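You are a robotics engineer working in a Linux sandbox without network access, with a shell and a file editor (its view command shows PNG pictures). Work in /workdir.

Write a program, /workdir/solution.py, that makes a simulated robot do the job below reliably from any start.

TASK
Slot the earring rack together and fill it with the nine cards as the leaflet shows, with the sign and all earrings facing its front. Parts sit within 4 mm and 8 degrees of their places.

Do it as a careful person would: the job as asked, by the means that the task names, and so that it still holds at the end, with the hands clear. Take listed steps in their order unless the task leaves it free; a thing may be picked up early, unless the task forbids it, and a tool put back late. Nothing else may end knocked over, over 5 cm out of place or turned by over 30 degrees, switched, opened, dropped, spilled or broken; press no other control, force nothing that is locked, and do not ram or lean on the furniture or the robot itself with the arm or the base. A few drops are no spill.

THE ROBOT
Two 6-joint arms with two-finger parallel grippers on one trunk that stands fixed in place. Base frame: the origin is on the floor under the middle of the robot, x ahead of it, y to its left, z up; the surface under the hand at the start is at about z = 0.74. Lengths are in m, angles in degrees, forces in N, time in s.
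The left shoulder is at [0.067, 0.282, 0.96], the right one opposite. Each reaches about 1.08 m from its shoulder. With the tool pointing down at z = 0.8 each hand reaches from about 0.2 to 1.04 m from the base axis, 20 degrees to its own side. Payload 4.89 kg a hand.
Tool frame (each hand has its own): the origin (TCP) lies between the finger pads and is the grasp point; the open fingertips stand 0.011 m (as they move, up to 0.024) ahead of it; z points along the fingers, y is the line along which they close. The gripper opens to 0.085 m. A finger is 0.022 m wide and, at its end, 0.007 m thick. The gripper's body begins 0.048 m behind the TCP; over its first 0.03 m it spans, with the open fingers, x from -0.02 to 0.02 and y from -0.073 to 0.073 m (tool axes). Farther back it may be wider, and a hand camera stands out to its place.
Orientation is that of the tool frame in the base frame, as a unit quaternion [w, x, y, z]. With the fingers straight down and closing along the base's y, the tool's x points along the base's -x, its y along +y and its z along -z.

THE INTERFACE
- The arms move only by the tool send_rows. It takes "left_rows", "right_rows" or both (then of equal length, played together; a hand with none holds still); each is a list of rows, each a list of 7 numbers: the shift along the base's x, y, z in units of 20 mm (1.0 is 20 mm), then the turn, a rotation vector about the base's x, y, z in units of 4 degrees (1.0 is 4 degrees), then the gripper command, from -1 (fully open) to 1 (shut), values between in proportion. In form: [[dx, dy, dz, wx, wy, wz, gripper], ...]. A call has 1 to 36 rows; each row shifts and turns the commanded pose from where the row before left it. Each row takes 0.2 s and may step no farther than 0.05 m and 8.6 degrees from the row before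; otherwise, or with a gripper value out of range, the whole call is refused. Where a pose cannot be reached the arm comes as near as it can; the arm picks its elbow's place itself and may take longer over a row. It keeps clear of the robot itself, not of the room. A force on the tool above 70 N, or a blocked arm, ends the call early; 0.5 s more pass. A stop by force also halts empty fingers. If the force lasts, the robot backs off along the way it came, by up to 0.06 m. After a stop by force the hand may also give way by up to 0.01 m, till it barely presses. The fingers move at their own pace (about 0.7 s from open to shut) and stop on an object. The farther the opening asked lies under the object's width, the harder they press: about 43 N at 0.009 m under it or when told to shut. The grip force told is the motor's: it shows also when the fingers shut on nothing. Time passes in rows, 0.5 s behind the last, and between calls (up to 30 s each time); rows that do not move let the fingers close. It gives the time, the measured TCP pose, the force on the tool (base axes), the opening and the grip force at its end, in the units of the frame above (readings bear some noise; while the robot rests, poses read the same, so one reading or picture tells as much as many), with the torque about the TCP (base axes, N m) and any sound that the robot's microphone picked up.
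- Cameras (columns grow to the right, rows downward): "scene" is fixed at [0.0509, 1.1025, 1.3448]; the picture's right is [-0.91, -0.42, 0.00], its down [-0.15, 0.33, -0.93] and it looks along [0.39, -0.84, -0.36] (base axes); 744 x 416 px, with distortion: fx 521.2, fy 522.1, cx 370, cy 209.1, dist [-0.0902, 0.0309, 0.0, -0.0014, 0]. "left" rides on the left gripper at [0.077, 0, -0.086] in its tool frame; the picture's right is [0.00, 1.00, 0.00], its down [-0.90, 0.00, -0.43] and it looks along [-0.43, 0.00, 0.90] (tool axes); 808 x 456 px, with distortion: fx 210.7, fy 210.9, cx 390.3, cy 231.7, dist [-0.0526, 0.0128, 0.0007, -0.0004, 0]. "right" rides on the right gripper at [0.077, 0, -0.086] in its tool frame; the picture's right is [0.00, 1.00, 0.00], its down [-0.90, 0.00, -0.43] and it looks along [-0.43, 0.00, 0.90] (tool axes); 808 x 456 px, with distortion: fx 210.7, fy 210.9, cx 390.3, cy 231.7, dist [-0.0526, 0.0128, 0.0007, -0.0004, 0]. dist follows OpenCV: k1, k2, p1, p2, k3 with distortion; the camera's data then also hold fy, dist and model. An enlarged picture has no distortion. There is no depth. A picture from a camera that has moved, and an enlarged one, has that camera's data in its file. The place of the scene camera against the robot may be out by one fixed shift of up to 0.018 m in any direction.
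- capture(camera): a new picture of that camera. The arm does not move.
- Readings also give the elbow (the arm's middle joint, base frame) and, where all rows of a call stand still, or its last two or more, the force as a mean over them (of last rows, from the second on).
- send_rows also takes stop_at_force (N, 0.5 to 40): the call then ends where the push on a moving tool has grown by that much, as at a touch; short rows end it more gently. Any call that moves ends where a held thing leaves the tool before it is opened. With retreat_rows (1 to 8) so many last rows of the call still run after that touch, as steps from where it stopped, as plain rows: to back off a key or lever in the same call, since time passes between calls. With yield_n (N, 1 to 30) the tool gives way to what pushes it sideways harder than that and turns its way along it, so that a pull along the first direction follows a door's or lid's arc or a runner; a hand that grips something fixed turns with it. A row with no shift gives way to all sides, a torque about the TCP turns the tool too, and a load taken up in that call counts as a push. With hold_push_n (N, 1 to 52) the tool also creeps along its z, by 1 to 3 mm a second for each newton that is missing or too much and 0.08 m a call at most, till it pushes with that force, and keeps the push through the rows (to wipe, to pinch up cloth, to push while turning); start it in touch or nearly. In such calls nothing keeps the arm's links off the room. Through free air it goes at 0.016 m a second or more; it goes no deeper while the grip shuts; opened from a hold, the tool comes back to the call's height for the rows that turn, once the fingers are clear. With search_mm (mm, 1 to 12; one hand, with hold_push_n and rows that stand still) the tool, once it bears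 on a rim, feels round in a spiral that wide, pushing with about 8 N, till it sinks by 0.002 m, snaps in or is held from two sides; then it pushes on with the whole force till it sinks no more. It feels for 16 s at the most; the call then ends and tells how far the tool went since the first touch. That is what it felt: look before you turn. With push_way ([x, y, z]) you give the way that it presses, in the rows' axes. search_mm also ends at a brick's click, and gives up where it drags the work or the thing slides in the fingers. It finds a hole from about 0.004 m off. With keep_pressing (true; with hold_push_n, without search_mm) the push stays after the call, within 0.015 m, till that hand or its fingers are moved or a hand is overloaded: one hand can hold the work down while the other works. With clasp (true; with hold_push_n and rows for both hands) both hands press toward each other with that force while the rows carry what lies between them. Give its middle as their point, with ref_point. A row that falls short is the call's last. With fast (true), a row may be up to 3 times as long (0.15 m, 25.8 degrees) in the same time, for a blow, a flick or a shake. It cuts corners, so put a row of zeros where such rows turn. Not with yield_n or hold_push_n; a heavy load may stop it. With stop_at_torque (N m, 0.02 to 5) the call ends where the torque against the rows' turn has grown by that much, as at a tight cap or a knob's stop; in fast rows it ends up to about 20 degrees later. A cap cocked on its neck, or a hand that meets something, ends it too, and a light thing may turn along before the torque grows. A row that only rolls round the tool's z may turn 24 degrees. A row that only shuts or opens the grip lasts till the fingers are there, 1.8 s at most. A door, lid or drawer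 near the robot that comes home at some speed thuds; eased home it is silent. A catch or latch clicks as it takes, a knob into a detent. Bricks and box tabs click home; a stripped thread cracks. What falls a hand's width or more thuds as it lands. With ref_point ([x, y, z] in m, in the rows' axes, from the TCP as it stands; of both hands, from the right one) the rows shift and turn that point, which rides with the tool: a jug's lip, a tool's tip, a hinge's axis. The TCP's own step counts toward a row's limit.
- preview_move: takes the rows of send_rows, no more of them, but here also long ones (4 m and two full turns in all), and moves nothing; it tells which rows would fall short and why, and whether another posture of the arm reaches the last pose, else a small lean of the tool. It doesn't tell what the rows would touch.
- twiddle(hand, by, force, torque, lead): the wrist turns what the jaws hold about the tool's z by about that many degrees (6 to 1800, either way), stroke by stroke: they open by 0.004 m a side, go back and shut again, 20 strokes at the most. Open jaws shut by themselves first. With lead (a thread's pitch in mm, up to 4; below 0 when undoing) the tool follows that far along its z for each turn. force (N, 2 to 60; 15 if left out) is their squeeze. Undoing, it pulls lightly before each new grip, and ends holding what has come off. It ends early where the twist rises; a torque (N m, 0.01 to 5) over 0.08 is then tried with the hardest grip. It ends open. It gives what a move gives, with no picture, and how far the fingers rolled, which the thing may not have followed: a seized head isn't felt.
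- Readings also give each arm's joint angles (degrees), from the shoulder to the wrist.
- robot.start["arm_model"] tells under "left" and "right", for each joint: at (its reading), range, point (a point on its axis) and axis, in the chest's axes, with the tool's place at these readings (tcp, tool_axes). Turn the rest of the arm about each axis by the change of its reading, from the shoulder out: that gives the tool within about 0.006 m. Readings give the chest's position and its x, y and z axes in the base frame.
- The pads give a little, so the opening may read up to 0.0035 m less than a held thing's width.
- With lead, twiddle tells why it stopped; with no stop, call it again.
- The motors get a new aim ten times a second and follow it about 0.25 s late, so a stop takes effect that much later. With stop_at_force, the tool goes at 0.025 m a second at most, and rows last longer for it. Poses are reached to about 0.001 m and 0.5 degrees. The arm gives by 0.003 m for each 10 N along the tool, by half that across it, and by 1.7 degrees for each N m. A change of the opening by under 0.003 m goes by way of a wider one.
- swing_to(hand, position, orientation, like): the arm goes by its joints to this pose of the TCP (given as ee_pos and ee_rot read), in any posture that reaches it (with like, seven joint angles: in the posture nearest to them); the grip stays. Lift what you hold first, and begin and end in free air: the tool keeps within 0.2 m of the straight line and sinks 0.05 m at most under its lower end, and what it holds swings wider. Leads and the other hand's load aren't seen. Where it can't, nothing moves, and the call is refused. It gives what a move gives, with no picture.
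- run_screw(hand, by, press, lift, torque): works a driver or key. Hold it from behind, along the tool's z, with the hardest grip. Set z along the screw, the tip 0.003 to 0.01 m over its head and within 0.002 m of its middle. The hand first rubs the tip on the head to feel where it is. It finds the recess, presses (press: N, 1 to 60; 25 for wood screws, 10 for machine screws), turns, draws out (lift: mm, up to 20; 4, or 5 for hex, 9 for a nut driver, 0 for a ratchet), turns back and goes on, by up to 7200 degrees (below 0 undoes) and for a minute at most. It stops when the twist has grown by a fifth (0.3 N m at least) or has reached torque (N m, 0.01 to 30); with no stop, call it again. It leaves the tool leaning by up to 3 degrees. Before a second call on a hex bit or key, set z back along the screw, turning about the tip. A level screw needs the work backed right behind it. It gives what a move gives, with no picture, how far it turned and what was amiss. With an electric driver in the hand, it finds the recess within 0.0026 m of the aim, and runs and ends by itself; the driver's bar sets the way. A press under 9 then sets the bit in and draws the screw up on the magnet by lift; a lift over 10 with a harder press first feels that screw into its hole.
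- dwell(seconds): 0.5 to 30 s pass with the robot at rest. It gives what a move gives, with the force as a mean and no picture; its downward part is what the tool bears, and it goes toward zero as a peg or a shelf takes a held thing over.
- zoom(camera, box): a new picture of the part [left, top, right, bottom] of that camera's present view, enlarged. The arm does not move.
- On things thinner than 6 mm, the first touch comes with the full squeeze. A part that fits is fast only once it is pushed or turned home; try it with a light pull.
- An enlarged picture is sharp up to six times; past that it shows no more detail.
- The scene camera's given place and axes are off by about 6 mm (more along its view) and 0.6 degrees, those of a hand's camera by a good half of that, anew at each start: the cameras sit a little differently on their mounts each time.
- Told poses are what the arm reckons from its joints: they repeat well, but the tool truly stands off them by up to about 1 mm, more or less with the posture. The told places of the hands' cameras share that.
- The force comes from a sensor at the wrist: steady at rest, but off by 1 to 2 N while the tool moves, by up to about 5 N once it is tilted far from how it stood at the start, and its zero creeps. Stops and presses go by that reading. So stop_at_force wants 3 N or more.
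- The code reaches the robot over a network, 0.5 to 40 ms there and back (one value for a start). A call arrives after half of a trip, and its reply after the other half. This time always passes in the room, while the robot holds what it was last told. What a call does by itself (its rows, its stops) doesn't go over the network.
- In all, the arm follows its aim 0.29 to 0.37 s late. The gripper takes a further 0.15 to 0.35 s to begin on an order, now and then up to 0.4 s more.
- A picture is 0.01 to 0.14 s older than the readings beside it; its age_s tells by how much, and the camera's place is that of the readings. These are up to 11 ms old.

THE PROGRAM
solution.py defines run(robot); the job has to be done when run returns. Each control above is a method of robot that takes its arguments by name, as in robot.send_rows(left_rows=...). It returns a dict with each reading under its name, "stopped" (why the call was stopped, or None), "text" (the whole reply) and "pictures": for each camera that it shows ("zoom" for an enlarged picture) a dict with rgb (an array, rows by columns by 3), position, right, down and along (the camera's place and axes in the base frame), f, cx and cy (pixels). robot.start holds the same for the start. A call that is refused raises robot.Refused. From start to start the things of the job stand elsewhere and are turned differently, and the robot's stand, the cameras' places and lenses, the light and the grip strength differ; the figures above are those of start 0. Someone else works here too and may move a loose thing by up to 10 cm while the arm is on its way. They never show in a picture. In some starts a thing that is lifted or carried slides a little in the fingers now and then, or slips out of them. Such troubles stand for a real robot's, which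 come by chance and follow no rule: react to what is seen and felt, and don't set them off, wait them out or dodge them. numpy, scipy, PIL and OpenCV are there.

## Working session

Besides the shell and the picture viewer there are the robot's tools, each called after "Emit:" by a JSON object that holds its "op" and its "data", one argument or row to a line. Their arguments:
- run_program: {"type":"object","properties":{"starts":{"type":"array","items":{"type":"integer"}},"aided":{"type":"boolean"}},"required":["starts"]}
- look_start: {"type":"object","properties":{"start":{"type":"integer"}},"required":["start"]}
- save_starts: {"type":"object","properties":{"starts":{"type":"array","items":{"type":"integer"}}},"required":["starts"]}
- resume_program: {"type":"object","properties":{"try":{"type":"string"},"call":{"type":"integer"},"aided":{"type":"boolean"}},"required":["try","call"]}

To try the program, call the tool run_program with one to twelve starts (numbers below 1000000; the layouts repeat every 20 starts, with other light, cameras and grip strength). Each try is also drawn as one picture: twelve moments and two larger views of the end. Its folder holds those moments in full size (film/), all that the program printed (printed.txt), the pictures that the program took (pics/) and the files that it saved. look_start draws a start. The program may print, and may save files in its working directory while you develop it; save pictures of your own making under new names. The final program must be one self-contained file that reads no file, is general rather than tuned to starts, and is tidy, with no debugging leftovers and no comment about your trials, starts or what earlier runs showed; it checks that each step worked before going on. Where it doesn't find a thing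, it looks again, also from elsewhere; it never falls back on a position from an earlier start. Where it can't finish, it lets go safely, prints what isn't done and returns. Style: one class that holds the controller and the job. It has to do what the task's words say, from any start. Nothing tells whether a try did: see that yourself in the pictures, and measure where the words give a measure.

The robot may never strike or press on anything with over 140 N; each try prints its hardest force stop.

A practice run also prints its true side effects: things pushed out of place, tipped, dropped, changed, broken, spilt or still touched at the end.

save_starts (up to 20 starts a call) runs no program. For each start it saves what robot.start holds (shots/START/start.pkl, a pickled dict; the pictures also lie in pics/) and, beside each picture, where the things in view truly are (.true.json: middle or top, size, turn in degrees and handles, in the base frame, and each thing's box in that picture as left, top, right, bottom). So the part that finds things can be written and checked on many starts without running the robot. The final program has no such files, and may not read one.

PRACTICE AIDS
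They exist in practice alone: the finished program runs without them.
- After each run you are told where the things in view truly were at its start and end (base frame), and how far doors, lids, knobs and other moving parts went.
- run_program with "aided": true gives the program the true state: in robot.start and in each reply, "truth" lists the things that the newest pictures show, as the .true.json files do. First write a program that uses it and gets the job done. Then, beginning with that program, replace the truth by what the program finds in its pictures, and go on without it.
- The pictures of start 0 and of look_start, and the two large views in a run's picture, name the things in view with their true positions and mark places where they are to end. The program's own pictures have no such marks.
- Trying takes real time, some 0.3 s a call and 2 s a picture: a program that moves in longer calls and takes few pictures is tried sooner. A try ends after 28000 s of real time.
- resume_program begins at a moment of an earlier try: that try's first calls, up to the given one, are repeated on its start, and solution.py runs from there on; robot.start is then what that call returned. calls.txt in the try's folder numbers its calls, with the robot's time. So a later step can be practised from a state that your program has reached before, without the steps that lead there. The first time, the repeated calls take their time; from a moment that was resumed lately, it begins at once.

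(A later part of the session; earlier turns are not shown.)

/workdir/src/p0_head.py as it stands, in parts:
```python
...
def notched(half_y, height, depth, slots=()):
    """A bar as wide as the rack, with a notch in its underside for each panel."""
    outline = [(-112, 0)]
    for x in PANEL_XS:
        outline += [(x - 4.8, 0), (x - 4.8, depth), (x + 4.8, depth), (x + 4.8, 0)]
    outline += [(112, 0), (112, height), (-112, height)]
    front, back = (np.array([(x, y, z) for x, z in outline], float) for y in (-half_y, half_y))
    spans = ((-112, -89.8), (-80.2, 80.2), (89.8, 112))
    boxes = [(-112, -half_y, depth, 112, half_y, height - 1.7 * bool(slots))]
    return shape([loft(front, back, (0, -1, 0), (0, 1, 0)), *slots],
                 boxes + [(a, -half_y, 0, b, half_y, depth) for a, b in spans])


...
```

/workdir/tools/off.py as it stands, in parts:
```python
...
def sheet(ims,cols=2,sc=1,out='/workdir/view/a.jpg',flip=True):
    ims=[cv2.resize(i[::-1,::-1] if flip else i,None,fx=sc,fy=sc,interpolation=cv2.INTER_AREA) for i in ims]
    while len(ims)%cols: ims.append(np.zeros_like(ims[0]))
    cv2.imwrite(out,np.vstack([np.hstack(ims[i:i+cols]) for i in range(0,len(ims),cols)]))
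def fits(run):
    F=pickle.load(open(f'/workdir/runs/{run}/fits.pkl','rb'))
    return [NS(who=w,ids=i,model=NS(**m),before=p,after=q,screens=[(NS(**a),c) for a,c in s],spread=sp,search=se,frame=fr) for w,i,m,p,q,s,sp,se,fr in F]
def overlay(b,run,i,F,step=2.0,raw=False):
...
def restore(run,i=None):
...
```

```bash
cd /workdir && sed -n 1,290p src/p4_job.py
```

```text
    # ------------------------------------------------------------------ taking a part

    @staticmethod
    def backed(pose, length):
        """A tool pose drawn back and up in the plane between its fingers."""
        return shift(*(length * unit([0, 0, 1] - pose[2, 1] * pose[:3, 1]))) @ pose

    def fits_hand(self, hand, pose, opening, rise, scenery, margin=2.5):
        """Whether the hand has room at this pose, and on the way up from it."""
        poses = [self.backed(pose, length) for length in np.linspace(0, rise, 5)]
        return all(self.reaches(hand, pose) for pose in poses) and self.room(hand, poses, hand_shape(opening), scenery) > margin

    def strain(self, hand, pose):
        """How unhandy a pose is: far on the other arm's side, at a stretch, or with the wrist wound up."""
        span = self.posture(hand, pose[:3, 3], pose[:3, 2]).span
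        return max(-SIDE[hand] * pose[1, 3], 0) / 40 + max(span - 770, 0) / 12 + max(abs(self.roll(hand, pose)) - 140, 0) / 10

    def distrust(self, hand, grasp):
        """A cost for what has already gone wrong with this hand and this grasp."""
        return sum(3 + 12 * (tried is grasp) for side, tried in self.failed if side == hand)

    def can_take(self, hand, part, grasp, margin=2.5):
        """Whether a hand can get to a part, and round it alone, with its fingertips just clear of what the part rests on."""
        pose, lift, scenery = stance(part.pose) @ grasp.pose, KINDS[part.kind].lift, self.scenery(part)
        return (self.fits_hand(hand, shift(z=2.5) @ pose, grasp.opening, lift, scenery, margin)
                and gap(joined([(hand_shape(grasp.width), shift(z=2.5) @ pose)]), scenery) > 0
                and self.accessible(hand, self.backed(pose, lift), hand_shape(grasp.opening)))

    def fits_seat(self, hand, part, grip, width, seat):
        """Whether a hand that holds a part at this pose has room to put it into this seat from above."""
        return grip[2, 2] < -0.5 and abs(grip[2, 1]) < 0.1 and self.fits_hand(
            hand, self.base.pose @ seat @ grip, width + RELEASE, KINDS[part.kind].depth + HOVER, self.scenery(part))

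    def can_deliver(self, hand, part, grip, width, seat, start):
        """Whether a hand that holds a part at this pose can bring it from start to its seat, and get away."""
        scenery = self.scenery(part)
        hover = shift(z=KINDS[part.kind].depth + HOVER) @ self.base.pose @ seat @ grip
        laden = joined([(hand_shape(width), shift()), (part.model, inv(grip))])
        filled = joined([(scenery, shift()), (part.model, self.base.pose @ seat)])
        return (self.fits_seat(hand, part, grip, width, seat) and self.route(hand, start, hover, laden, scenery)
                and self.route(hand, hover, self.parking(hand), hand_shape(width + RELEASE), filled))

    def plan(self, parts, seats):
        """The handiest way for one hand to bring one of these parts to one of these seats: hand, part and grasp."""
        kind = KINDS[parts[0].kind]
        options = []
        for hand, part, grasp, seat in itertools.product(SIDE, parts, kind.grasps, seats):
            strains = (self.strain(hand, shift(z=kind.lift) @ pose @ grasp.pose)
                       for pose in (stance(part.pose), self.base.pose @ seat))
            options.append((grasp.cost + sum(strains) + self.distrust(hand, grasp), hand, part, grasp, seat))
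        for _, hand, part, grasp, seat in sorted(options, key=lambda option: option[0]):
            lifted = shift(z=kind.lift) @ stance(part.pose) @ grasp.pose
            if (lifted[2, 2] < -0.5 and gap(joined([(hand_shape(50), grasp.pose)]), part.model) > 3
                    and self.fits_seat(hand, part, grasp.pose, grasp.width, seat) and self.can_take(hand, part, grasp)
                    and self.can_deliver(hand, part, grasp.pose, grasp.width, seat, lifted)):
                return hand, part, grasp
        return None

    def plan_pinch(self, part):
        """The handiest way to get hold of a part in any way at all: hand, part and grasp."""
        options = []
        for hand, grasp in itertools.product(SIDE, KINDS[part.kind].pinches):
            pose = part.pose @ grasp.pose
            if pose[2, 2] < -0.55 and self.distrust(hand, grasp) < 6:
                options.append((grasp.cost + 10 * pose[2, 2] + self.strain(hand, pose) + self.distrust(hand, grasp), hand, grasp))
        options.sort(key=lambda option: option[0])
        return next(((hand, part, grasp) for margin in (2.5, 1) for _, hand, grasp in options
                     if self.can_take(hand, part, grasp, margin)), None)

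    def grip(self, hand, part, grasp):
        """Shuts the fingers on a part, and takes it for the hand's load if they hold it and nothing more."""
        self.set_jaws(hand, grasp.shut)
        if not self.holds(hand, grasp) or self.opening(hand) > 1.1 * grasp.width + 0.9:
            self.set_jaws(hand, grasp.opening)
            return False
        slip = to_six(inv(self.tool(hand)) @ stance(part.pose) @ grasp.pose) * [1, 0, 1, 0, 1, 0]
        part.grasp, part.held, part.host = grasp, to_pose(slip) @ inv(grasp.pose), None
        self.load[hand], self.load[OTHER[hand]] = part, None
        return True

    def pick(self, hand, part, grasp):
        """Looks at a part from close by, takes hold of it and lifts it clear."""
        lift, holder = KINDS[part.kind].lift, part.host or part
        self.jaws[hand] = grasp.opening
        if not self.make_way(hand, self.backed(stance(part.pose) @ grasp.pose, lift)):
            self.failed.append((hand, grasp))
            raise Setback("the %s hand has no free way" % hand)
        view = self.picture(hand, carry(holder.pose, corners(self.group_model(holder))))
        former, untouched = holder.pose, holder.origin is None
        seen = self.refit([view], holder, (3, 3, 0.7, 0.1, 0.1, 1.5), (5, 5, 0, 0, 0, 2), reach=100 * untouched)
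        if untouched and (not seen or np.linalg.norm((holder.pose - former)[:3, 3]) > 12):
            self.shift_group(holder, former)
            self.find_again(hand, holder)
            raise Setback("the %s was not where it had been" % part.name)
        part.origin = part.origin or (holder, inv(holder.pose) @ part.pose)
        aim = self.corrected(hand, stance(part.pose) @ grasp.pose)
        arrived = self.move(hand, self.backed(aim, lift - 6), aim, speed=7, rest=1, stop_at_force=7)
        arrived = arrived or np.linalg.norm((self.tool(hand) - aim)[:3, 3]) < 2.5
        if arrived and self.grip(hand, part, grasp):
            ways = [shift(z=lift) @ self.aim[hand], self.backed(self.aim[hand], lift)]
            rooms = [self.room(hand, self.between(hand, self.aim[hand], way, 8)[2:], self.outline(hand), self.scenery())
                     for way in ways]
            if self.move(hand, ways[int(np.argmax(rooms))], speed=12, rest=0, stop_at_force=14):
                return
            self.let_go(hand, self.tool(hand) @ part.held)
        else:
            self.go(hand, self.backed(aim, lift), speed=15)
        self.failed.append((hand, grasp))
        part.host, part.astray = None, True
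        raise Setback("the %s could not be taken" % part.name)

    def let_go(self, hand, pose):
        """Opens the fingers round the held part, which now rests at this pose, and draws them up."""
        part, self.load[hand] = self.load[hand], None
        part.pose = pose
        self.set_jaws(hand, part.grasp.width + RELEASE)
        self.go(hand, self.backed(self.aim[hand], KINDS[part.kind].depth + HOVER), speed=15)

    # ------------------------------------------------------------------ parts that lie where no hand gets hold of them

    @staticmethod
    def tipped(card, side, angle):
        """The pose of a card that lay face down, tipped over its earring towards one side, then over its edge."""
        over_earring, over_edge = shift(16 * side, -5.1), shift(22.5 * side, -0.7)
        return (card @ over_earring @ turn(z=-side * min(angle, SEESAW)) @ inv(over_earring)
                @ over_edge @ turn(z=-side * max(angle - SEESAW, 0)) @ inv(over_edge))

    def plan_tipping(self, card):
        """For a card that lies face down: the hand that presses one edge down, its poses, and the other's grasp."""
        scenery, shut, options = self.scenery(card), hand_shape(0), []
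        for hand, side in itertools.product(SIDE, (1, -1)):
            other, pinchers = OTHER[hand], []
            for grasp in KINDS["card"].edge_pinches:
                goal = self.tipped(card.pose, side, RAISED) @ grasp.pose
                way = [goal, goal @ shift(z=-40), goal @ shift(z=-STAND_OFF), self.withdrawn(goal)]
                if (grasp.pose[0, 2] * side > 0 and self.distrust(other, grasp) < 15
                        and self.room(other, way, hand_shape(grasp.opening), scenery) > 2.5):
                    pinchers.append((grasp, self.swept(other, way, hand_shape(grasp.opening))))
            stages = [self.tipped(card.pose, side, angle) for angle in np.linspace(0, SEESAW, 4)]
            for presser in PRESSERS if pinchers else ():
                tool = turn(z=heading(card.pose) + 90 - 90 * side) @ presser
                corner = min(FINGERTIPS, key=lambda point: carry(tool, point) @ stages[-1][:3, 1])
                presses = [shift(*carry(stage, [19.3 * side, 0.7, 32])) @ tool @ shift(*-corner) for stage in stages]
                way = [presses[0], shift(z=30) @ presses[0], self.withdrawn(presses[-1])]
                if self.room(hand, way, shut, scenery) > 2.5:
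                    space = self.swept(hand, way, shut)
                    options += [(clearance + self.lot.uniform(0, 10) - self.strain(hand, presses[0]),
                                 SimpleNamespace(hand=hand, side=side, presses=presses, grasp=grasp))
                                for grasp, pincher in pinchers if (clearance := min(gap(space, pincher), 10)) > 4]
        return max(options, key=lambda option: option[0])[1] if options else None

    @staticmethod
    def withdrawn(pose):
        return shift(z=30) @ pose @ shift(z=-45)

    def tip_up(self, card, tipping):
        """Presses a face-down card's edge to the table with one hand and takes the rising edge with the other."""
        hand, other, side, grasp, lying = tipping.hand, OTHER[tipping.hand], tipping.side, tipping.grasp, card.pose
        self.jaws[hand], self.jaws[other] = 0, grasp.opening
        self.failed.append((other, grasp))
        self.travel(other, self.tipped(lying, side, RAISED) @ grasp.pose @ shift(z=-STAND_OFF))
        if not self.pass_by(hand, shift(z=30) @ tipping.presses[0]):
            raise Setback("the %s hand has no free way" % hand)
        points = carry(lying, middle(CARD) + grid(*[(-40, 40)] * 3))
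        self.refit([self.picture(hand, points)], card, (2, 2, 0.01, 0.01, 0.01, 1), (4, 4, 0, 0, 0, 2))
        presses = [self.corrected(hand, card.pose @ inv(lying) @ press) for press in tipping.presses]
        card.pose, card.astray, edge = self.tipped(card.pose, side, SEESAW), True, shift(22.5 * side, -0.7, 32)
        self.go(hand, shift(z=4) @ presses[0], speed=8)
        self.move(hand, *presses, shift(z=-5) @ presses[-1], speed=1.2, stop_at_force=3.5)
        fit = self.fit_warily([self.picture(other, points), self.picture(hand, points)], CARD, card.pose, (2, 2, 2, 2, 2, 5),
                              (None, (5, 5, 0, 0, 0, 12)), self.obstacles(card), card.pose @ edge)
        self.note("TIPPED", fit.match, fit.moved)
        if fit.match > 0.5 and abs(fit.moved[5]) < 7:
            card.pose = fit.pose @ edge @ turn(z=-side * (RAISED - SEESAW) - fit.moved[5]) @ inv(edge)
            goal = self.corrected(other, card.pose @ grasp.pose)
            self.go(other, goal @ shift(z=-35), speed=15)
            card.astray = not (self.move(other, goal, speed=6, stop_at_force=5) and self.grip(other, card, grasp))
        for arm in (hand, other):
            self.go(arm, self.withdrawn(self.aim[arm]), speed=15)
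        if card.astray:
            raise Setback("the %s could not be taken by its raised edge" % card.name)
        self.failed.pop()

    def openness(self, part, places):
        """How far these places on the table lie from all other things, as far as both hands work well there."""
        outlines = along_edges(joined(self.obstacles(part)), 1500)[0][:, :2]
        distances = np.linalg.norm(places[:, None, :2] - outlines, axis=2).min(axis=1)
        stretch = np.max([np.linalg.norm((places - shoulder)[:, :2], axis=1) for shoulder in SHOULDER.values()], axis=0)
        return np.minimum(distances, 130) - 0.6 * np.maximum(stretch - 660, 0) - 5 * np.maximum(400 - places[:, 0], 0)

    def pushes(self, part):
        """Free, straight pushes towards open table and away from where a part has lain, the best first: start and step."""
        centre, others = carry(part.pose, middle(part.model)), [joined([other]) for other in self.obstacles(part)]
        points, options = carry(part.pose, corners(part.model)) - centre, []
        lying = joined([(part.model, shift(z=3) @ part.pose)])
        heights = [TABLE + height for height in SKIMS] + [centre[2] + rise for rise in (0, 12) if centre[2] > TABLE + 22]
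        for bearing, length in itertools.product(range(0, 360, 15), (25, 55, 90, 130)):
            way = turn(z=bearing)[:3, 0]
            moved = joined([(lying, shift(*(share * length * way))) for share in np.linspace(0.2, 1, 7)])
            if any(gap(moved, other) < min(gap(lying, other), 3) - 1.5 for other in others):
                continue
            merit = (self.openness(part, centre + length * way[None])[0] - 0.1 * length + self.lot.uniform(0, 20)
                     - sum(0.4 * max(120 - np.linalg.norm(centre + length * way - place), 0) for place in part.trail))
            for (cost, pusher), height in itertools.product(PUSHERS, heights):
                for nearer, aside in ((0, 0), *self.lot.uniform((-6, -22), (14, 22), (2, 2))):
                    behind = shift((points @ way).min() - 15 + nearer, aside)
                    start = shift(*centre[:2], height) @ turn(z=bearing) @ behind @ pusher
                    options.append((cost + (height - TABLE) / 2 + 2 * abs(aside) - merit, start, (length + 8) * way))
        return [option[1:] for option in sorted(options, key=lambda option: option[0])]

    def plan_push(self, part):
        """The best push that a hand has room for: the hand, where it starts, and its step."""
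        scenery, lying, shut = self.scenery(part), joined([(part.model, part.pose)]), hand_shape(0)
        for start, step in self.pushes(part):
            if gap(joined([(shut, shift(z=1.5) @ start)]), scenery) < 2.5:
                continue
            path = [shift(*(share * step + [0, 0, 1.5])) @ start for share in np.linspace(0, 1, 9)]
            descent = [shift(z=height) @ path[0] for height in (45, 30, 15, 0)]
            coming, pushing = (gap(joined([(shut, pose) for pose in poses]), lying) for poses in (descent, path))
            if coming < 1.5 or pushing > -1:
                continue
            for hand in sorted(SIDE, key=lambda hand: self.strain(hand, start)):
                if (self.room(hand, path + [shift(z=45) @ pose for pose in path], shut, scenery) > 2.5
                        and self.accessible(hand, descent[0], shut)):
                    return hand, start, step
        raise Setback("no hand gets at the %s" % part.name)

    def nudge(self, part):
        """Pushes a part towards free table with the shut fingertips."""
        hand, start, step = self.plan_push(part)
        self.note("NUDGE", hand, carry(start, [0, 0, 24]), step, "z", start[:3, 2], "y", start[:3, 1])
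        self.jaws[hand], self.failed = 0, []
        part.trail.append(carry(part.pose, middle(part.model)))
        self.travel(hand, shift(z=46.5) @ start)
        start, part.astray = self.corrected(hand, start), True
        self.move(hand, start, speed=7, rest=0, stop_at_force=4)
        if self.tool(hand)[2, 3] < start[2, 3] + 3:
            down = self.aim[hand]
            self.move(hand, shift(*step) @ down, speed=8, rest=0, stop_at_force=5)
            part.pose = shift(*(self.aim[hand] - down)[:3, 3]) @ part.pose
        self.go(hand, shift(*(-3 * unit(step) + [0, 0, 45])) @ self.aim[hand], speed=15)

    # ------------------------------------------------------------------ from one hand to the other

    def meet(self, hand, stations, opening, stand_off):
        """Brings the idle hand before one of these poses in the frame of the other's load; tells which, if any."""
        part, other, count = self.load[hand], OTHER[hand], 30000
        tools = np.tile(np.eye(4), (count, 1, 1))
        tools[:, :3, :3] = Rotation.from_quat(self.lot.normal(size=(count, 4))).as_matrix()
        tools[:, :3, 3] = self.lot.uniform((400, -250, 860), (720, 250, 1100), (count, 3))
        chosen = self.lot.integers(len(stations), size=count)
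        seconds = tools @ part.held @ np.array([pose for _, pose in stations])[chosen]
        costs = (np.array([cost for cost, _ in stations])[chosen] / 2 + tools[:, 2, 3] / 100
                 + 3 * (np.linalg.norm(tools[:, :2, 3] - self.base.pose[:2, 3], axis=1) < 170))
        for side, poses in ((hand, tools), (other, seconds)):
            costs += 8 * (1 + poses[:, 2, 2]) ** 2 + 3 * SIDE[side] * poses[:, 1, 2] - poses[:, 0, 2]
        scenery, self.jaws[other] = self.scenery(), opening

        def roomy(k):
            ways = {side: [poses[k], poses[k] @ shift(z=-stand_off)] for side, poses in ((hand, tools), (other, seconds))}
            return (all(self.reaches(side, pose) for side in SIDE for pose in ways[side])
                    and all(self.room(side, ways[side], self.outline(side), scenery) > 25 for side in SIDE)
                    and all(self.room(side, ways[side], shape([], []), self.swept(rest, ways[rest], self.outline(rest))) > 25
                            for side, rest in OTHER.items()))

        order = sorted(np.argsort(costs)[:1500],
                       key=lambda k: costs[k] + self.strain(hand, tools[k]) + self.strain(other, seconds[k]))
        for k in itertools.islice(filter(roomy, order), 4):
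            if self.make_way(hand, tools[k]) and self.pass_by(other, seconds[k] @ shift(z=-stand_off)):
                return chosen[k]
        return None

    def examine(self, hand):
        """Shows the held part to the other hand's camera, to see how it sits in the fingers and which way round."""
        part, other = self.load[hand], OTHER[hand]
        pivot, size = shift(*middle(part.model)), np.linalg.norm(extent(part.model))
        centre = (part.held @ pivot)[:3, 3]
        sides = [side for side in (1, -1) if side * part.held[1, 1] < 0.5]
        stations = [(abs(slant) / 15, inv(part.held) @ shift(*centre) @ turn(x=-90 * side + slant)
                     @ self.looking(np.zeros(3), yaw, -19, 210 + size))
                    for side in sides for slant in (-25, 0, 25) for yaw in range(0, 360, 30)]
        if self.meet(hand, stations, self.jaws[other], 0) is None:
            raise Setback("the %s could not be shown to the other hand" % part.name)
        tool = self.tool(hand)
        views = [self.picture(side, carry(tool, centre + grid(*[(-size, size)] * 3))) for side in (other, hand)]
        fit = self.fit_warily(views, part.model, tool @ part.held, (4, 1, 5, 1.5, 6, 1.5),
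                              (None, (5, 0, 8, 0, 8, 0), (12, 0, 18, 0, 25, 0)), self.obstacles(), tool @ shift(z=18), size)
        self.note("EXAMINE", part.name, round(fit.match, 2), fit.moved)
        fit = self.best_turn(views, part, fit.pose, fit.pose, 0.03)
        if fit.match < 0.5:
```

```bash
cd /workdir && sed -n 290,570p src/p4_job.py; cat tools/off.py
```

```text
        if fit.match < 0.5:
            raise Setback("the %s was not made out in the fingers" % part.name)
        part.held = inv(tool) @ fit.pose
        part.sure = self.facing(views, part, fit.pose) > 0.3
        if not part.sure:
            raise Setback("the front of the %s was not seen" % part.name)

    def hand_over(self, hand, seats):
        """Passes the held part to the other hand, if possible in a grasp that can put it into one of these seats."""
        part, other = self.load[hand], OTHER[hand]
        kind, giver = KINDS[part.kind], joined([(hand_shape(part.grasp.width + RELEASE), inv(part.held))])
        free = [grasp for grasp in kind.grasps + kind.pinches if not grasp.shut
                and gap(joined([(hand_shape(grasp.opening), grasp.pose @ shift(z=-length)) for length in (0, 30)]), giver) > 2]
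        handy = [grasp for grasp in kind.grasps if any(grasp is some for some in free)
                 and any(self.fits_seat(other, part, grasp.pose, grasp.width, seat) for seat in seats)]
        for options in filter(None, (handy, free)):
            stations = [(grasp.cost + self.distrust(other, grasp), grasp.pose) for grasp in options]
            k = self.meet(hand, stations, options[0].opening, STAND_OFF)
            if k is not None:
                break
        else:
            raise Setback("the %s cannot be passed to the other hand" % part.name)
        grasp, tool = options[k], self.tool(hand)
        self.jaws[other] = grasp.opening
        self.go(other, tool @ part.held @ grasp.pose @ shift(z=-45), speed=20)
        view = self.picture(other, carry(tool @ part.held, corners(part.model)), 14)
        fit = self.fit_warily([view], part.model, tool @ part.held, (1, 2, 1, 1, 0.5, 1), (None, (3, 5, 0, 0, 0, 3)),
                              self.obstacles(), tool @ part.held @ grasp.pose @ shift(z=18))
        self.note("HANDOVER", other, round(fit.match, 2), fit.moved, "grasp", to_six(grasp.pose), "tools", tool[:3, 2:].T, self.tool(other)[:3, 2])
        part.sure = fit.match > 0.5
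        part.pose = fit.pose if part.sure else tool @ part.held
        goal, width = self.corrected(other, stance(part.pose) @ grasp.pose), part.grasp.width
        if not (self.move(other, goal @ shift(z=-35), goal, speed=7, stop_at_force=5) and self.grip(other, part, grasp)):
            self.failed.append((other, grasp))
            part.sure = False
            self.go(other, goal @ shift(z=-STAND_OFF), speed=20)
            raise Setback("the %s hand did not get hold of the %s" % (other, part.name))
        self.set_jaws(hand, width + RELEASE)
        self.go(hand, self.aim[hand] @ shift(z=-STAND_OFF), speed=20)

    # ------------------------------------------------------------------ putting a part into its seat

    def post_watch(self, hand):
        """Brings the idle hand to where its camera sees the rack's front or back; tells whether it got there."""
        target, side = carry(self.base.pose, [0, 0, 110]), SIDE[hand]
        scenery = joined([(self.scenery(), shift()), (self.keep_out(OTHER[hand]), shift())])
        posts = []
        for bearing, distance in itertools.product(range(65, 156, 10), (400, 470, 540)):
            pose = self.looking(target, side * bearing + 180, 30, distance)
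            slant = max(0.8 - abs(np.sin(np.radians(side * bearing - heading(self.base.pose)))), 0)
            if self.reaches(hand, pose) and self.room(hand, [pose], self.outline(hand), scenery) > 22:
                there = np.allclose(pose, self.aim[hand], atol=0.03, rtol=0.02)
                posts.append((10 * slant + abs(bearing - 120) / 45 + abs(distance - 470) / 100 - 2 * there, there, pose))
        return any(there or self.pass_by(hand, pose) for _, there, pose in sorted(posts, key=lambda post: post[0])[:3])

    def second_view(self, hand, points):
        """The idle hand's picture of these points, put on the footing on which the rack's pose is known."""
        view = self.picture(hand, points, 14)
        fit = self.fit([view], self.group_model(self.base), self.base.pose, (1.5, 1.5, 1.5, 0.05, 0.05, 0.05),
                       (3, 3, 0, 0, 0, 0), self.loads(view))
        if fit.match > 0.4:
            view.told = self.base.pose @ inv(fit.pose) @ view.told
        return view

    def look_at_load(self, hand, seat, watched):
        """Measures the rack, and how the part sits in the fingers; tells how far it has slid there, if it is seen."""
        part, tool = self.load[hand], self.tool(hand)
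        points = np.r_[carry(self.base.pose @ seat, corners(part.model)), carry(tool @ part.held, corners(part.model))]
        views = [self.picture(hand, points, 14)]
        if not self.refit(views, self.base, (2, 2, 0.7, 0.1, 0.1, 0.6), (3, 3, 0, 0, 0, 0)):
            raise Setback("the rack was not where it had been")
        if watched:
            views.append(self.second_view(OTHER[hand], points))
        fit = self.fit_warily(views, part.model, tool @ part.held, (3, 0.5, 5, 0.4, 4, 0.4),
                              (None, (4, 0, 8, 0, 7, 0), (9, 0, 20, 0, 12, 0)), self.obstacles(), tool @ shift(z=14),
                              extent(part.model)[:2].max())
        self.note('LOAD', part.name, round(fit.match, 2), fit.moved)
        if fit.match <= 0.5:
            return None
        part.held = inv(tool) @ fit.pose
        return np.abs(fit.moved).max()

    def offset(self, hand, seat):
        """The held part's pose against its seat."""
        return to_six(inv(self.base.pose @ seat) @ self.tool(hand) @ self.load[hand].held)

    def above(self, part, seat, height, aside=(0, 0)):
        """The pose of the hand that has its part this high over the mouth of a seat."""
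        return self.base.pose @ seat @ shift(*aside, KINDS[part.kind].depth + height) @ inv(part.held)

    def sight(self, hand, seat, watched):
        """Looks at the held part just over its seat till it keeps still; tells whether it can be put in as it is held."""
        part = self.load[hand]
        for _ in range(3):
            self.move(hand, self.corrected(hand, self.above(part, seat, 12)), speed=10, stop_at_force=5)
            slide = self.look_at_load(hand, seat, watched)
            if slide is None:
                continue
            if slide < 3:
                break
            if slide > 10 and not self.fits_seat(hand, part, inv(part.held), part.grasp.width, seat):
                return False
        return slide is not None

    def insert(self, hand, seat, watched):
        """Lines the held part up by sight and feels it into its seat, a little aside if need be; tells whether it is in."""
        part = self.load[hand]
        half = min(np.abs(corners(part.model)[:, :2]).max(), PANEL_XS[1])
        for aside in ((0, 0), (0, 0), (1, 0.5), (-1, -0.5), (-1, 0.5), (1, -0.5)):
            if not self.sight(hand, seat, watched):
                break
            for height in (3.5, 2.5, 2, 2):
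                self.move(hand, self.corrected(hand, self.above(part, seat, height, aside)), speed=8, stop_at_force=6)
                error = self.offset(hand, seat) - [*aside, 0, 0, 0, 0]
                self.note("error", error)
                if np.hypot(*error[:2]) + half * np.radians(abs(error[5])) < 0.9 or self.now["stopped"]:
                    break
            for force, radius, pace in ((6, 0, 1.4), (11, 0.8, 0.6), (11, 0.8, 0.6)):
                rest = self.offset(hand, seat)[2]
                if rest > 1.8:
                    steps = np.arange(1, (rest + 3.5) / pace + 1)
                    self.play(hand, [shift(radius * np.cos(k), radius * np.sin(k), -pace * k) @ self.aim[hand] for k in steps],
                              stop_at_force=force)
                    self.note("pressed", self.offset(hand, seat))
            if abs(self.offset(hand, seat)[2]) > 1.8:
                self.look_at_load(hand, seat, watched)
            if abs(self.offset(hand, seat)[2]) < 1.8:
                return True
        return False

    def place(self, hand, part, seat):
        """Carries the held part to its seat, puts it in, lets it go and checks that it sits."""
        self.travel(hand, self.above(part, seat, HOVER))
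        watched = self.post_watch(OTHER[hand])
        view = self.picture(hand, carry(self.base.pose, corners(BASE)))
        if not self.refit([view], self.base, (3, 3, 0.7, 0.1, 0.1, 1.5), (5, 5, 0, 0, 0, 2)):
            self.find_again(hand, self.base)
            raise Setback("the rack was not where it had been")
        if not self.insert(hand, seat, watched):
            rise = (self.above(part, seat, HOVER) - self.aim[hand])[2, 3]
            self.go(hand, shift(z=rise) @ self.aim[hand], speed=12)
            self.failed.append((hand, part.grasp))
            part.sure = False
            raise Setback("the %s did not go in" % part.name)
        self.take_seat(part, seat)
        self.let_go(hand, part.pose)
        points = carry(part.pose, corners(part.model))
        view = self.second_view(OTHER[hand], points) if watched else self.picture(hand, points)
        if not (self.sits(part, [view]) or self.sits(part, self.views_round(points.mean(axis=0), 120))):
            part.host, part.seat, part.astray = None, None, True
            raise Setback("the %s does not seem to sit in its place" % part.name)

    def take_seat(self, part, seat):
        """Enters a part as sitting in this seat."""
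        part.host, part.seat, part.pose = self.base, seat, self.base.pose @ seat @ (SAG if part.kind == "card" else shift())

    def sits(self, part, views):
        """Whether these pictures show a part, and in its seat about as well as anywhere else."""
        screens = self.obstacles(part)
        fit = self.fit_warily(views, part.model, part.pose, (1, 1, 3, 2, 2, 0.5), (None, (0, 0, 14, 6, 6, 0)),
                              screens, part.pose @ shift(*middle(part.model)))
        seated = (self.fit(views, part.model, part.pose @ turn(x=lean), (1, 0.5, 0.3, 1, 0.5, 0.5), None, screens)
                  for lean in (-2, 1))
        self.note('VERIFY', part.name, round(fit.match, 2), fit.moved)
        return fit.match > 0.45 and (np.all(np.abs(fit.moved) < TOLERANCE)
                                     or any(other.match > fit.match - 0.07 for other in seated))

    # ------------------------------------------------------------------ the job

    def free_seats(self, seats):
        taken = [thing.seat[:3, 3] for thing in self.things if thing.seat is not None]
        return [seat for seat in seats if not any(np.allclose(seat[:3, 3], place) for place in taken)]

    def fetch(self, name, seats):
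        """Gets a part of this name into a hand, or at least nearer to that."""
        parts = [thing for thing in self.things if thing.name == name and thing.seat is None]
        parts = [part for part in parts if part.origin is not None] or parts
        part = parts[0]
        if part.astray:
            self.locate(part, seats)
            pivot = shift(*middle(part.model))
            for seat in seats:
                if part.sure and np.all(np.abs(to_six(inv(self.base.pose @ seat @ pivot) @ part.pose @ pivot)) < TOLERANCE):
                    return self.take_seat(part, seat)
        if not any(self.fits_seat(hand, part, grasp.pose, grasp.width, seat)
                   for hand, grasp, seat in itertools.product(SIDE, KINDS[part.kind].grasps, seats)):
            raise Setback("no hand has room to put a %s in" % name)
        choice = self.plan(parts, seats) or self.plan_pinch(part)
        tipping = not choice and part.kind == "card" and part.pose[2, 1] > 0.9999 and self.plan_tipping(part)
        if choice:
            self.pick(*choice)
        elif tipping:
            self.tip_up(part, tipping)
        elif part.host is None:
            self.nudge(part)
        else:
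            raise Setback("no hand can take a %s" % name)

    def advance(self, name, seats):
        """Takes the next step towards bringing a part of this name into one of these seats."""
        hand = next((hand for hand in SIDE if self.load[hand] is not None), None)
        if hand is None:
            return self.fetch(name, seats)
        part = self.load[hand]
        if not part.sure:
            return self.examine(hand)
        grip = inv(part.held)
        for seat in sorted(seats, key=lambda seat: self.strain(hand, shift(z=HOVER) @ self.base.pose @ seat @ grip)):
            if (self.distrust(hand, part.grasp) < 25
                    and self.can_deliver(hand, part, grip, part.grasp.width, seat, self.aim[hand])):
                return self.place(hand, part, seat)
        return self.hand_over(hand, seats)

    def fill(self, name, seats):
        """Brings one part of this name into one of these seats, and gives up when the same thing keeps going wrong."""
        self.failed, setbacks = [], []
        for _ in range(40):
            try:
                self.advance(name, seats)
            except Setback as setback:
                self.note("SETBACK", setback)
                setbacks.append(str(setback))
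                if setbacks.count(setbacks[-1]) > 5:
                    raise
            if len(self.free_seats(seats)) < len(seats):
                return
        raise Setback("no %s could be brought into its place" % name)

    def inspect(self):
        """Looks the rack over, in which a loose rail or panel shows in what it carries; tells whether all sits well."""
        views = self.views_round(carry(self.base.pose, [0, 0, 100]), 140)
        loose = [part for part in self.things if part.kind in ("card", "sign") and not self.sits(part, views)]
        for part in loose:
            part.host, part.seat, part.astray = None, None, True
        return not loose

    def assemble(self):
        """Takes the leaflet's steps in their order, and makes good what the last look shows to be amiss."""
        for hand in SIDE:
            self.go(hand, shift(z=max(1080 - self.aim[hand][2, 3], 0)) @ self.aim[hand])
        for hand in SIDE:
            self.go(hand, self.parking(hand))
        self.take_stock()
        for _ in range(3):
            for name, seats in LEAFLET_STEPS:
                while self.free_seats(seats):
                    self.fill(name, self.free_seats(seats))
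            if self.inspect():
                return
        raise Setback("not all parts sit as they should")

    def set_down(self, hand):
        """Lowers what a hand holds onto free table, and lets it go."""
        part, places = self.load[hand], grid(range(360, 761, 40), range(-320, 321, 40), [TABLE + 20])
        poses = [self.aim[hand], *(pointing(0, 0, 0, yaw) for yaw in (0, 90, -90))]
        for pose, place in itertools.product(poses, places[np.argsort(-self.openness(part, places))[:60]]):
            foot = np.r_[carry(pose @ part.held, middle(part.model))[:2], carry(pose, corners(self.outline(hand)))[:, 2].min()]
            goal = shift(*(place - foot)) @ pose
            if self.room(hand, [goal], self.outline(hand), self.scenery()) > 10 and self.make_way(hand, goal):
                self.move(hand, shift(z=-25) @ goal, speed=5, stop_at_force=4)
                return self.let_go(hand, self.tool(hand) @ part.held)
        raise Setback("there is no room to set the %s down" % part.name)

    def run(self):
        """Does the job, says how it went, and ends with both hands empty and clear."""
        try:
            self.assemble()
            print("The rack is put together and holds all nine cards.")
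        except Exception as trouble:
            missing = dict.fromkeys(name for name, seats in LEAFLET_STEPS if self.free_seats(seats))
            print("Not finished: %s. Not in place: %s." % (trouble, ", ".join(missing)))
        for hand in SIDE:
            try:
                self.aim[hand] = self.tool(hand)
                if self.load[hand] is not None:
                    self.set_down(hand)
                self.park(hand)
            except Exception as trouble:
                print("The %s hand is not clear: %s." % (hand, trouble))
import glob,pickle,json,sys,re,time
import numpy as np, cv2
src=''.join(open(f).read() for f in sorted(glob.glob('/workdir/src/p*.py')))
exec(compile(src,'core','exec'))
np.set_printoptions(precision=2,suppress=True,linewidth=170)
from types import SimpleNamespace as NS
def builder(start=0):
    s=pickle.load(open(f'/workdir/shots/{start%20}/start.pkl','rb'))
    return RackBuilder(NS(start=s))
def load(b,run,i,mount=False):
    d=pickle.load(open(f'/workdir/runs/{run}/v{i:03d}.pkl','rb'))
    hand,pic,opening,m=d[:4]
    pic['rgb']=cv2.imdecode(pic['rgb'],1)
    if mount: b.mount.update(m)
    if not isinstance(opening,dict): opening={hand:(b.camera_pose(pic)@inv(CAMERA),opening)}
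    v=b.prepared(hand,pic,opening); v.id=i; v.state=d[4] if len(d)>4 else None
    return v
def truth(i,name):
    T={}
    for c in ('scene','left','right'):
        for t in json.load(open(f'/workdir/shots/{i%20}/pics/000_{c}.true.json'))['things']:
            T[(t['name'],tuple(t['centre']))]=t
    out=[]
    for t in T.values():
        if name in t['name']:
            z=746 if 'base' in name else t['foot_top_z'][0]*1000
            out.append(shift(t['centre'][0]*1000,t['centre'][1]*1000,z)@turn(z=t['yaw']))
    return out
def draw(b,v,items,im=None,screens=(),step=2.0):
    im=v.rgb[:,:,::-1].copy() if im is None else im
    for k,(model,pose) in enumerate(items):
        ends=carry(pose,model.edges[:,:2]); eye=b.eye(v)[:3,3]
        facing=np.einsum("ikj,ij->ik", model.edges[:, 2:] @ pose[:3, :3].T, unit(eye - ends.mean(axis=1)))
        P=np.concatenate([np.linspace(a,c,max(3,int(np.linalg.norm(a-c)/step))) for a,c in ends[facing.max(1)>0.02]])
        P=P[b.in_sight(v,P,[*items,*screens])]
        for u in b.project(v,P)[0]:
            cv2.circle(im,(int(u[0]*16),int(u[1]*16)),10,[(0,0,255),(0,255,0),(255,0,255),(0,255,255)][k%4],-1,cv2.LINE_AA,4)
    return im
def sheet(ims,cols=2,sc=1,out='/workdir/view/a.jpg',flip=True):
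    ims=[cv2.resize(i[::-1,::-1] if flip else i,None,fx=sc,fy=sc,interpolation=cv2.INTER_AREA) for i in ims]
    while len(ims)%cols: ims.append(np.zeros_like(ims[0]))
    cv2.imwrite(out,np.vstack([np.hstack(ims[i:i+cols]) for i in range(0,len(ims),cols)]))
def fits(run):
    F=pickle.load(open(f'/workdir/runs/{run}/fits.pkl','rb'))
    return [NS(who=w,ids=i,model=NS(**m),before=p,after=q,screens=[(NS(**a),c) for a,c in s],spread=sp,search=se,frame=fr) for w,i,m,p,q,s,sp,se,fr in F]
def overlay(b,run,i,F,step=2.0,raw=False):
    v=load(b,run,i,True); im=v.rgb[:,:,::-1].copy()
    if not raw:
        for k,f in enumerate([f for f in F if i in f.ids and len(f.ids)<3]):
            if f.who=='second_view':
                if f.after is not None: v.told=f.before@inv(f.after)@v.told
                continue
            ends=carry(f.after,f.model.edges[:,:2]); eye=b.eye(v)[:3,3]
            facing=np.einsum("ikj,ij->ik", f.model.edges[:, 2:] @ f.after[:3, :3].T, unit(eye - ends.mean(axis=1)))
            P=np.concatenate([np.linspace(a,c,max(3,int(np.linalg.norm(a-c)/step))) for a,c in ends[facing.max(1)>0.02]])
            P=P[b.in_sight(v,P,[(f.model,f.after),*f.screens])]
            for u in b.project(v,P)[0]:
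                cv2.circle(im,(int(u[0]*16),int(u[1]*16)),10,[(0,0,255),(0,255,0),(255,0,255),(0,255,255)][k%4],-1,cv2.LINE_AA,4)
    return im
def restore(run,i=None):
    b=builder(int(run.split('start')[1]))
    i=i or len(glob.glob(f'/workdir/runs/{run}/v*.pkl'))
    v=load(b,run,i,True); st=v.state
    b.things=[NS(**t,model=MODELS[t['kind']]) for t in st['things']]
    for t in b.things: t.host=None if t.host is None else b.things[t.host]
    for t in b.things:
        if not hasattr(t,'sure'):
            t.sure=True; t.astray=False; t.grasp=None
            if t.origin: t.origin=(t if t.origin[0] is None else next(u for u in b.things if u.kind==t.origin[0].kind),t.origin[1]); t.origin=(t.origin[0],inv(t.origin[0].pose)@t.origin[1])
        else:
            if t.origin: t.origin=(b.things[t.origin[0]],t.origin[1])
            t.grasp=t.grasp and NS(**t.grasp)
    for t in b.things: t.trail=list(getattr(t,'trail',[]))
    if 'walls' in st: b.corner=corner_shape(*st['walls'])
    b.note=lambda *a:print('   ',*a)
    b.load={h:None if k is None else b.things[k] for h,k in st['load'].items()}
    b.base=b.things[0]; b.table_colour=st['table']; b.aim=dict(v.tools)
    return b,v
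def fake(b):
    def play(hand,poses,**o):
        for p in poses:
            d=to_six(inv(b.aim[hand])@p); assert np.linalg.norm(d[:3])<=50 and np.linalg.norm(d[3:])<=8.6,d
            b.aim[hand]=p
        b.now=dict(b.now,stopped=None); return True
    b.play=play; b.tool=lambda h:b.aim[h]; b.aim={h:b.parking(h) for h in SIDE}
    b.opening=lambda h:max(b.jaws[h],1.4); b.holds=lambda h,g:True
    b.picture=lambda *a:None; b.refit=lambda *a:True
    b.fit_warily=lambda v,m,pose,*a:NS(pose=pose,match=1.0,moved=np.zeros(6)); b.best_turn=lambda v,p,pose,f,t:NS(pose=pose,match=1.0); b.facing=lambda *a:1
    b.second_view=lambda *a:None
    def place(hand,part,seat): print('    PLACE',hand); b.take_seat(part,seat); b.load[hand]=None
    b.place=place
    def locate(part,seats): part.astray=False; part.sure=False
    b.locate=locate
```

```bash
cd /workdir && cp -r src src_bak_033 && sed -i 's/return shape(\[loft(front, back, (0, -1, 0), (0, 1, 0)), \*slots\],/return shape([loft(back, front, (0, 1, 0), (0, -1, 0)), *slots],/' src/p0_head.py && grep -n "loft(back" src/p0_head.py && cat src/dbg.py && ls runs | tail -30 && ls tools
```

```text
267:    return shape([loft(back, front, (0, 1, 0), (0, -1, 0)), *slots],


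import pickle as _pk, time as _tm, traceback as _tb, inspect as _in
np.set_printoptions(precision=2, suppress=True, linewidth=200)
class Dbg(RackBuilder):
    count = 0
    def __init__(self, robot):
        self.log = open('log.txt', 'w'); self.t0 = _tm.time(); self.calls = 0; self.depth = 0; self.fits = []
        super().__init__(robot)
    def note(self, *a):
        print(f'[{self.calls} t{self.now["time"]:.0f} r{_tm.time()-self.t0:.0f}]', *a, file=self.log, flush=True)
    def prepared(self, hand, picture, opening):
        view = super().prepared(hand, picture, opening)
        self.count += 1; self.calls += 1
        view.id = self.count
        pic = dict(picture); pic['rgb'] = cv2.imencode('.jpg', picture['rgb'], [1, 97, cv2.IMWRITE_JPEG_SAMPLING_FACTOR, cv2.IMWRITE_JPEG_SAMPLING_FACTOR_444])[1]
        _pk.dump((hand, pic, opening, dict(self.mount), self.state()), open(f'v{self.count:03d}.pkl', 'wb'))
        return view
    def state(self):
        ix = lambda t: next((i for i, o in enumerate(self.things) if o is t), None)
        return dict(things=[{**{k: v for k, v in vars(t).items() if k not in ('model', 'host', 'grasp')}, 'grasp': t.grasp and dict(vars(t.grasp)), 'host': ix(t.host), 'origin': t.origin and (ix(t.origin[0]), t.origin[1])} for t in self.things],
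                    load={h: ix(p) for h, p in self.load.items()}, table=self.table_colour, walls=(self.corner.centres[1, 0] - self.corner.halves[1, 0], self.corner.centres[2, 1] + self.corner.halves[2, 1]), truth=self.now.get('truth'))
    def fit(self, views, model, pose, spread, search=None, screens=(), frame=None):
        f = super().fit(views, model, pose, spread, search, screens, frame)
        who = _in.stack(0)[1].function
        self.note('  fit', who, 'v', [v.id for v in views][:3], f'm{f.match:.2f}', 'moved', f.moved)
        self.fits.append((who, [v.id for v in views], model, pose, f.pose, list(screens), spread, search, frame))
        return f
    def play(self, hand, poses, **options):
        self.calls += (len(poses) + 35) // 36; ok = None; had = any(p is not None for p in self.load.values())
        try:
            ok = super().play(hand, poses, **options)
        finally:
            n = self.now
            if not ok or options or had or len(poses) == 1:
                self.note('  play', hand[0], len(poses), options or '', 'err', to_six(inv(poses[-1]) @ self.tool(hand)), 'F', np.array(n[hand + '_ft_force']), 'T', np.array(n[hand + '_wrist_torque']), f'w{self.opening("left"):.1f}/{self.opening("right"):.1f}', n['stopped'] or '')
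            self.watch_truth()
            for line in n['text'].split('\n'):
                if any(k in line.lower() for k in ('sound', 'heard', 'thud', 'click', 'short', 'slid', 'slip')): self.note('  TEXT', line[:300])
        return ok
    known = None
    def watch_truth(self):
        T = self.now.get('truth')
        if not T: return
        if self.known is None: self.known = []
        for t in T:
            c = np.array(t['centre']) * 1000
            if not any(k in t['name'] for k in ('rack', 'panel', 'rail', 'card', 'sign')): continue
            held = [h for h, p in self.load.items() if p is not None and p.kind in t['name'] and np.linalg.norm(carry(self.tool(h) @ p.held, corners(p.model).max(0) * [0, 0, .5]) - c) < 15]
            if held:
                h = held[0]; p = self.load[h]
                self.note('    held', carry(inv(self.tool(h) @ p.held), c) - corners(p.model).max(0) * [0, 0, .5], t['tilt'])
                continue
            if not any(n == t['name'] and np.linalg.norm(c - k) < 4 for n, k in self.known):
                if self.things: self.note('  TRUTH', t['name'], c, t['yaw'], t['tilt'])
                self.known.append((t['name'], c))
    def calibrate(self, hand):
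        super().calibrate(hand); self.note('CAL', hand, to_six(self.mount[hand]), to_six(self.base.pose))
    def pick(self, hand, part, grasp):
        self.note('PICK', part.name, part.pose[:3, 3], hand, 'tip', (grasp.pose @ shift(z=24))[:3, 3], 'z', grasp.pose[:3, 2], 'w', grasp.width, 'world z', (part.pose @ grasp.pose)[:3, 2])
        super().pick(hand, part, grasp)
    def tip_up(self, card, t):
        self.note('TIP_UP', t.hand, t.side, card.pose[:3, 3]); super().tip_up(card, t)
    def take_seat(self, part, seat):
        self.note('SEATED', part.name, seat[:3, 3]); super().take_seat(part, seat)
    def fill(self, name, seats):
        self.steps = 0
        try: super().fill(name, seats)
        except Setback as e:
            self.note('GAVE UP', name, e); print('GAVE UP', name, e, 'call', self.calls); raise
    def assemble(self):
        try: super().assemble()
        except Exception:
            self.note(_tb.format_exc()); raise
    steps = 0
    def advance(self, name, seats):
        self.steps += 1
        if CAP and self.steps > CAP: raise Setback('capped')
        return super().advance(name, seats)
    dice = None
    def follow(self, hand, poses, **options):
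        part = self.load[hand]
        if self.dice is None: self.dice = np.random.default_rng(int(1e5 * abs(self.robot.start['left_ee_pos'][1])) + SEED)
        if part is not None and len(poses) > 14 and _in.stack(0)[4].function == 'place' and not hasattr(part, 'dropped'):
            part.dropped = True
            if self.dice.uniform() < DROP.get(part.kind, 0):
                steps = np.cumsum([np.linalg.norm((a - b)[:3, 3]) + 3 for a, b in zip(poses, poses[1:])])
                k = int(np.searchsorted(steps, self.dice.uniform(*DROP_AT) * steps[-1]))
                self.note('FORCED DROP', part.name, poses[k][:3, 3])
                send, self.load[hand] = self.robot.send_rows, None
                class R:
                    n = 0
                    def send_rows(r, **o):
                        for row in o[hand + '_rows']:
                            r.n += 1
                            if r.n >= k: row[6] = 1 - 2 * (part.grasp.width + 9) / OPEN
                        return send(**o)
                robot, self.robot = self.robot, R()
                self.play(hand, poses[:k + 3]); self.robot = robot
                self.load[hand] = part; self.play(hand, [self.aim[hand]] * 4)
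                poses = poses[k + 3:]
        super().follow(hand, poses, **options)


DROP, DROP_AT, SEED, CAP = {}, (0.05, 0.95), 0, 20
def run(robot):
    b = Dbg(robot)
    finish(b, b.run)


def finish(b, job):
    try:
        job()
    except Exception:
        print(_tb.format_exc()[-200:]); b.note(_tb.format_exc())
        try:
            for h in SIDE: b.play(h, [b.aim[h]] * 4); b.picture(h)
        except Exception: pass
    _pk.dump([(w, i, dict(vars(m)), p, q, [(dict(vars(a)), c) for a, c in s], sp, se, fr) for w, i, m, p, q, s, sp, se, fr in b.fits], open('fits.pkl', 'wb'))
    print('t', b.now['time'], 'pics', b.count, 'real', round(_tm.time() - b.t0))
028_start206
028_start208
028_start209
028_start210
028_start215
028_start217
028_start218
029_start200
030_start200
031_start301
031_start302
031_start303
031_start307
031_start311
031_start312
031_start313
031_start314
031_start316
031_start319
032_start0
033_start321
033_start322
033_start324
033_start325
033_start326
033_start328
033_start329
033_start330
033_start331
033_start335
cases.py
drops.py
ev.sh
first.py
hunts.py
leaf.py
lg.sh
lib0.py
lint.py
mk_rest.py
mk_resume.py
mont.py
off.py
ov.py
overview.py
raw.py
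reach.py
rect.py
rest.pkl
t2.py
t8.py
t_106.py
t_arm.py
t_cal.py
t_cal2.py
t_catch.py
t_col.py
t_crop.py
t_dbg.py
t_dim.py
t_drop.py
t_edge.py
t_face.py
t_find.py
t_front.py
t_hold.py
t_hunt.py
t_hunt2.py
t_last.py
t_leaf.py
t_len.py
t_len2.py
t_mask.py
t_moved.py
t_plan.py
t_push.py
t_quart.py
t_resc.py
t_rest.py
t_room.py
t_sup.py
t_sup2.py
t_tint.py
t_tip.py
t_tray.py
t_wall.py
t_way.py
th.py
```

```bash
cd /workdir && cat > /tmp/s1.py <<'E'
exec(open('/workdir/tools/off.py').read())
ims=[]
for run,ids in (('033_start335',(137,138,139,140)),('033_start321',(120,121))):
    b,v=restore(run,ids[0]); F=fits(run)
    for i in ids: ims.append(overlay(b,run,i,F,raw=True))
sheet(ims,2,0.8)
E
python3 /tmp/s1.py
```

```text
(no output)
```

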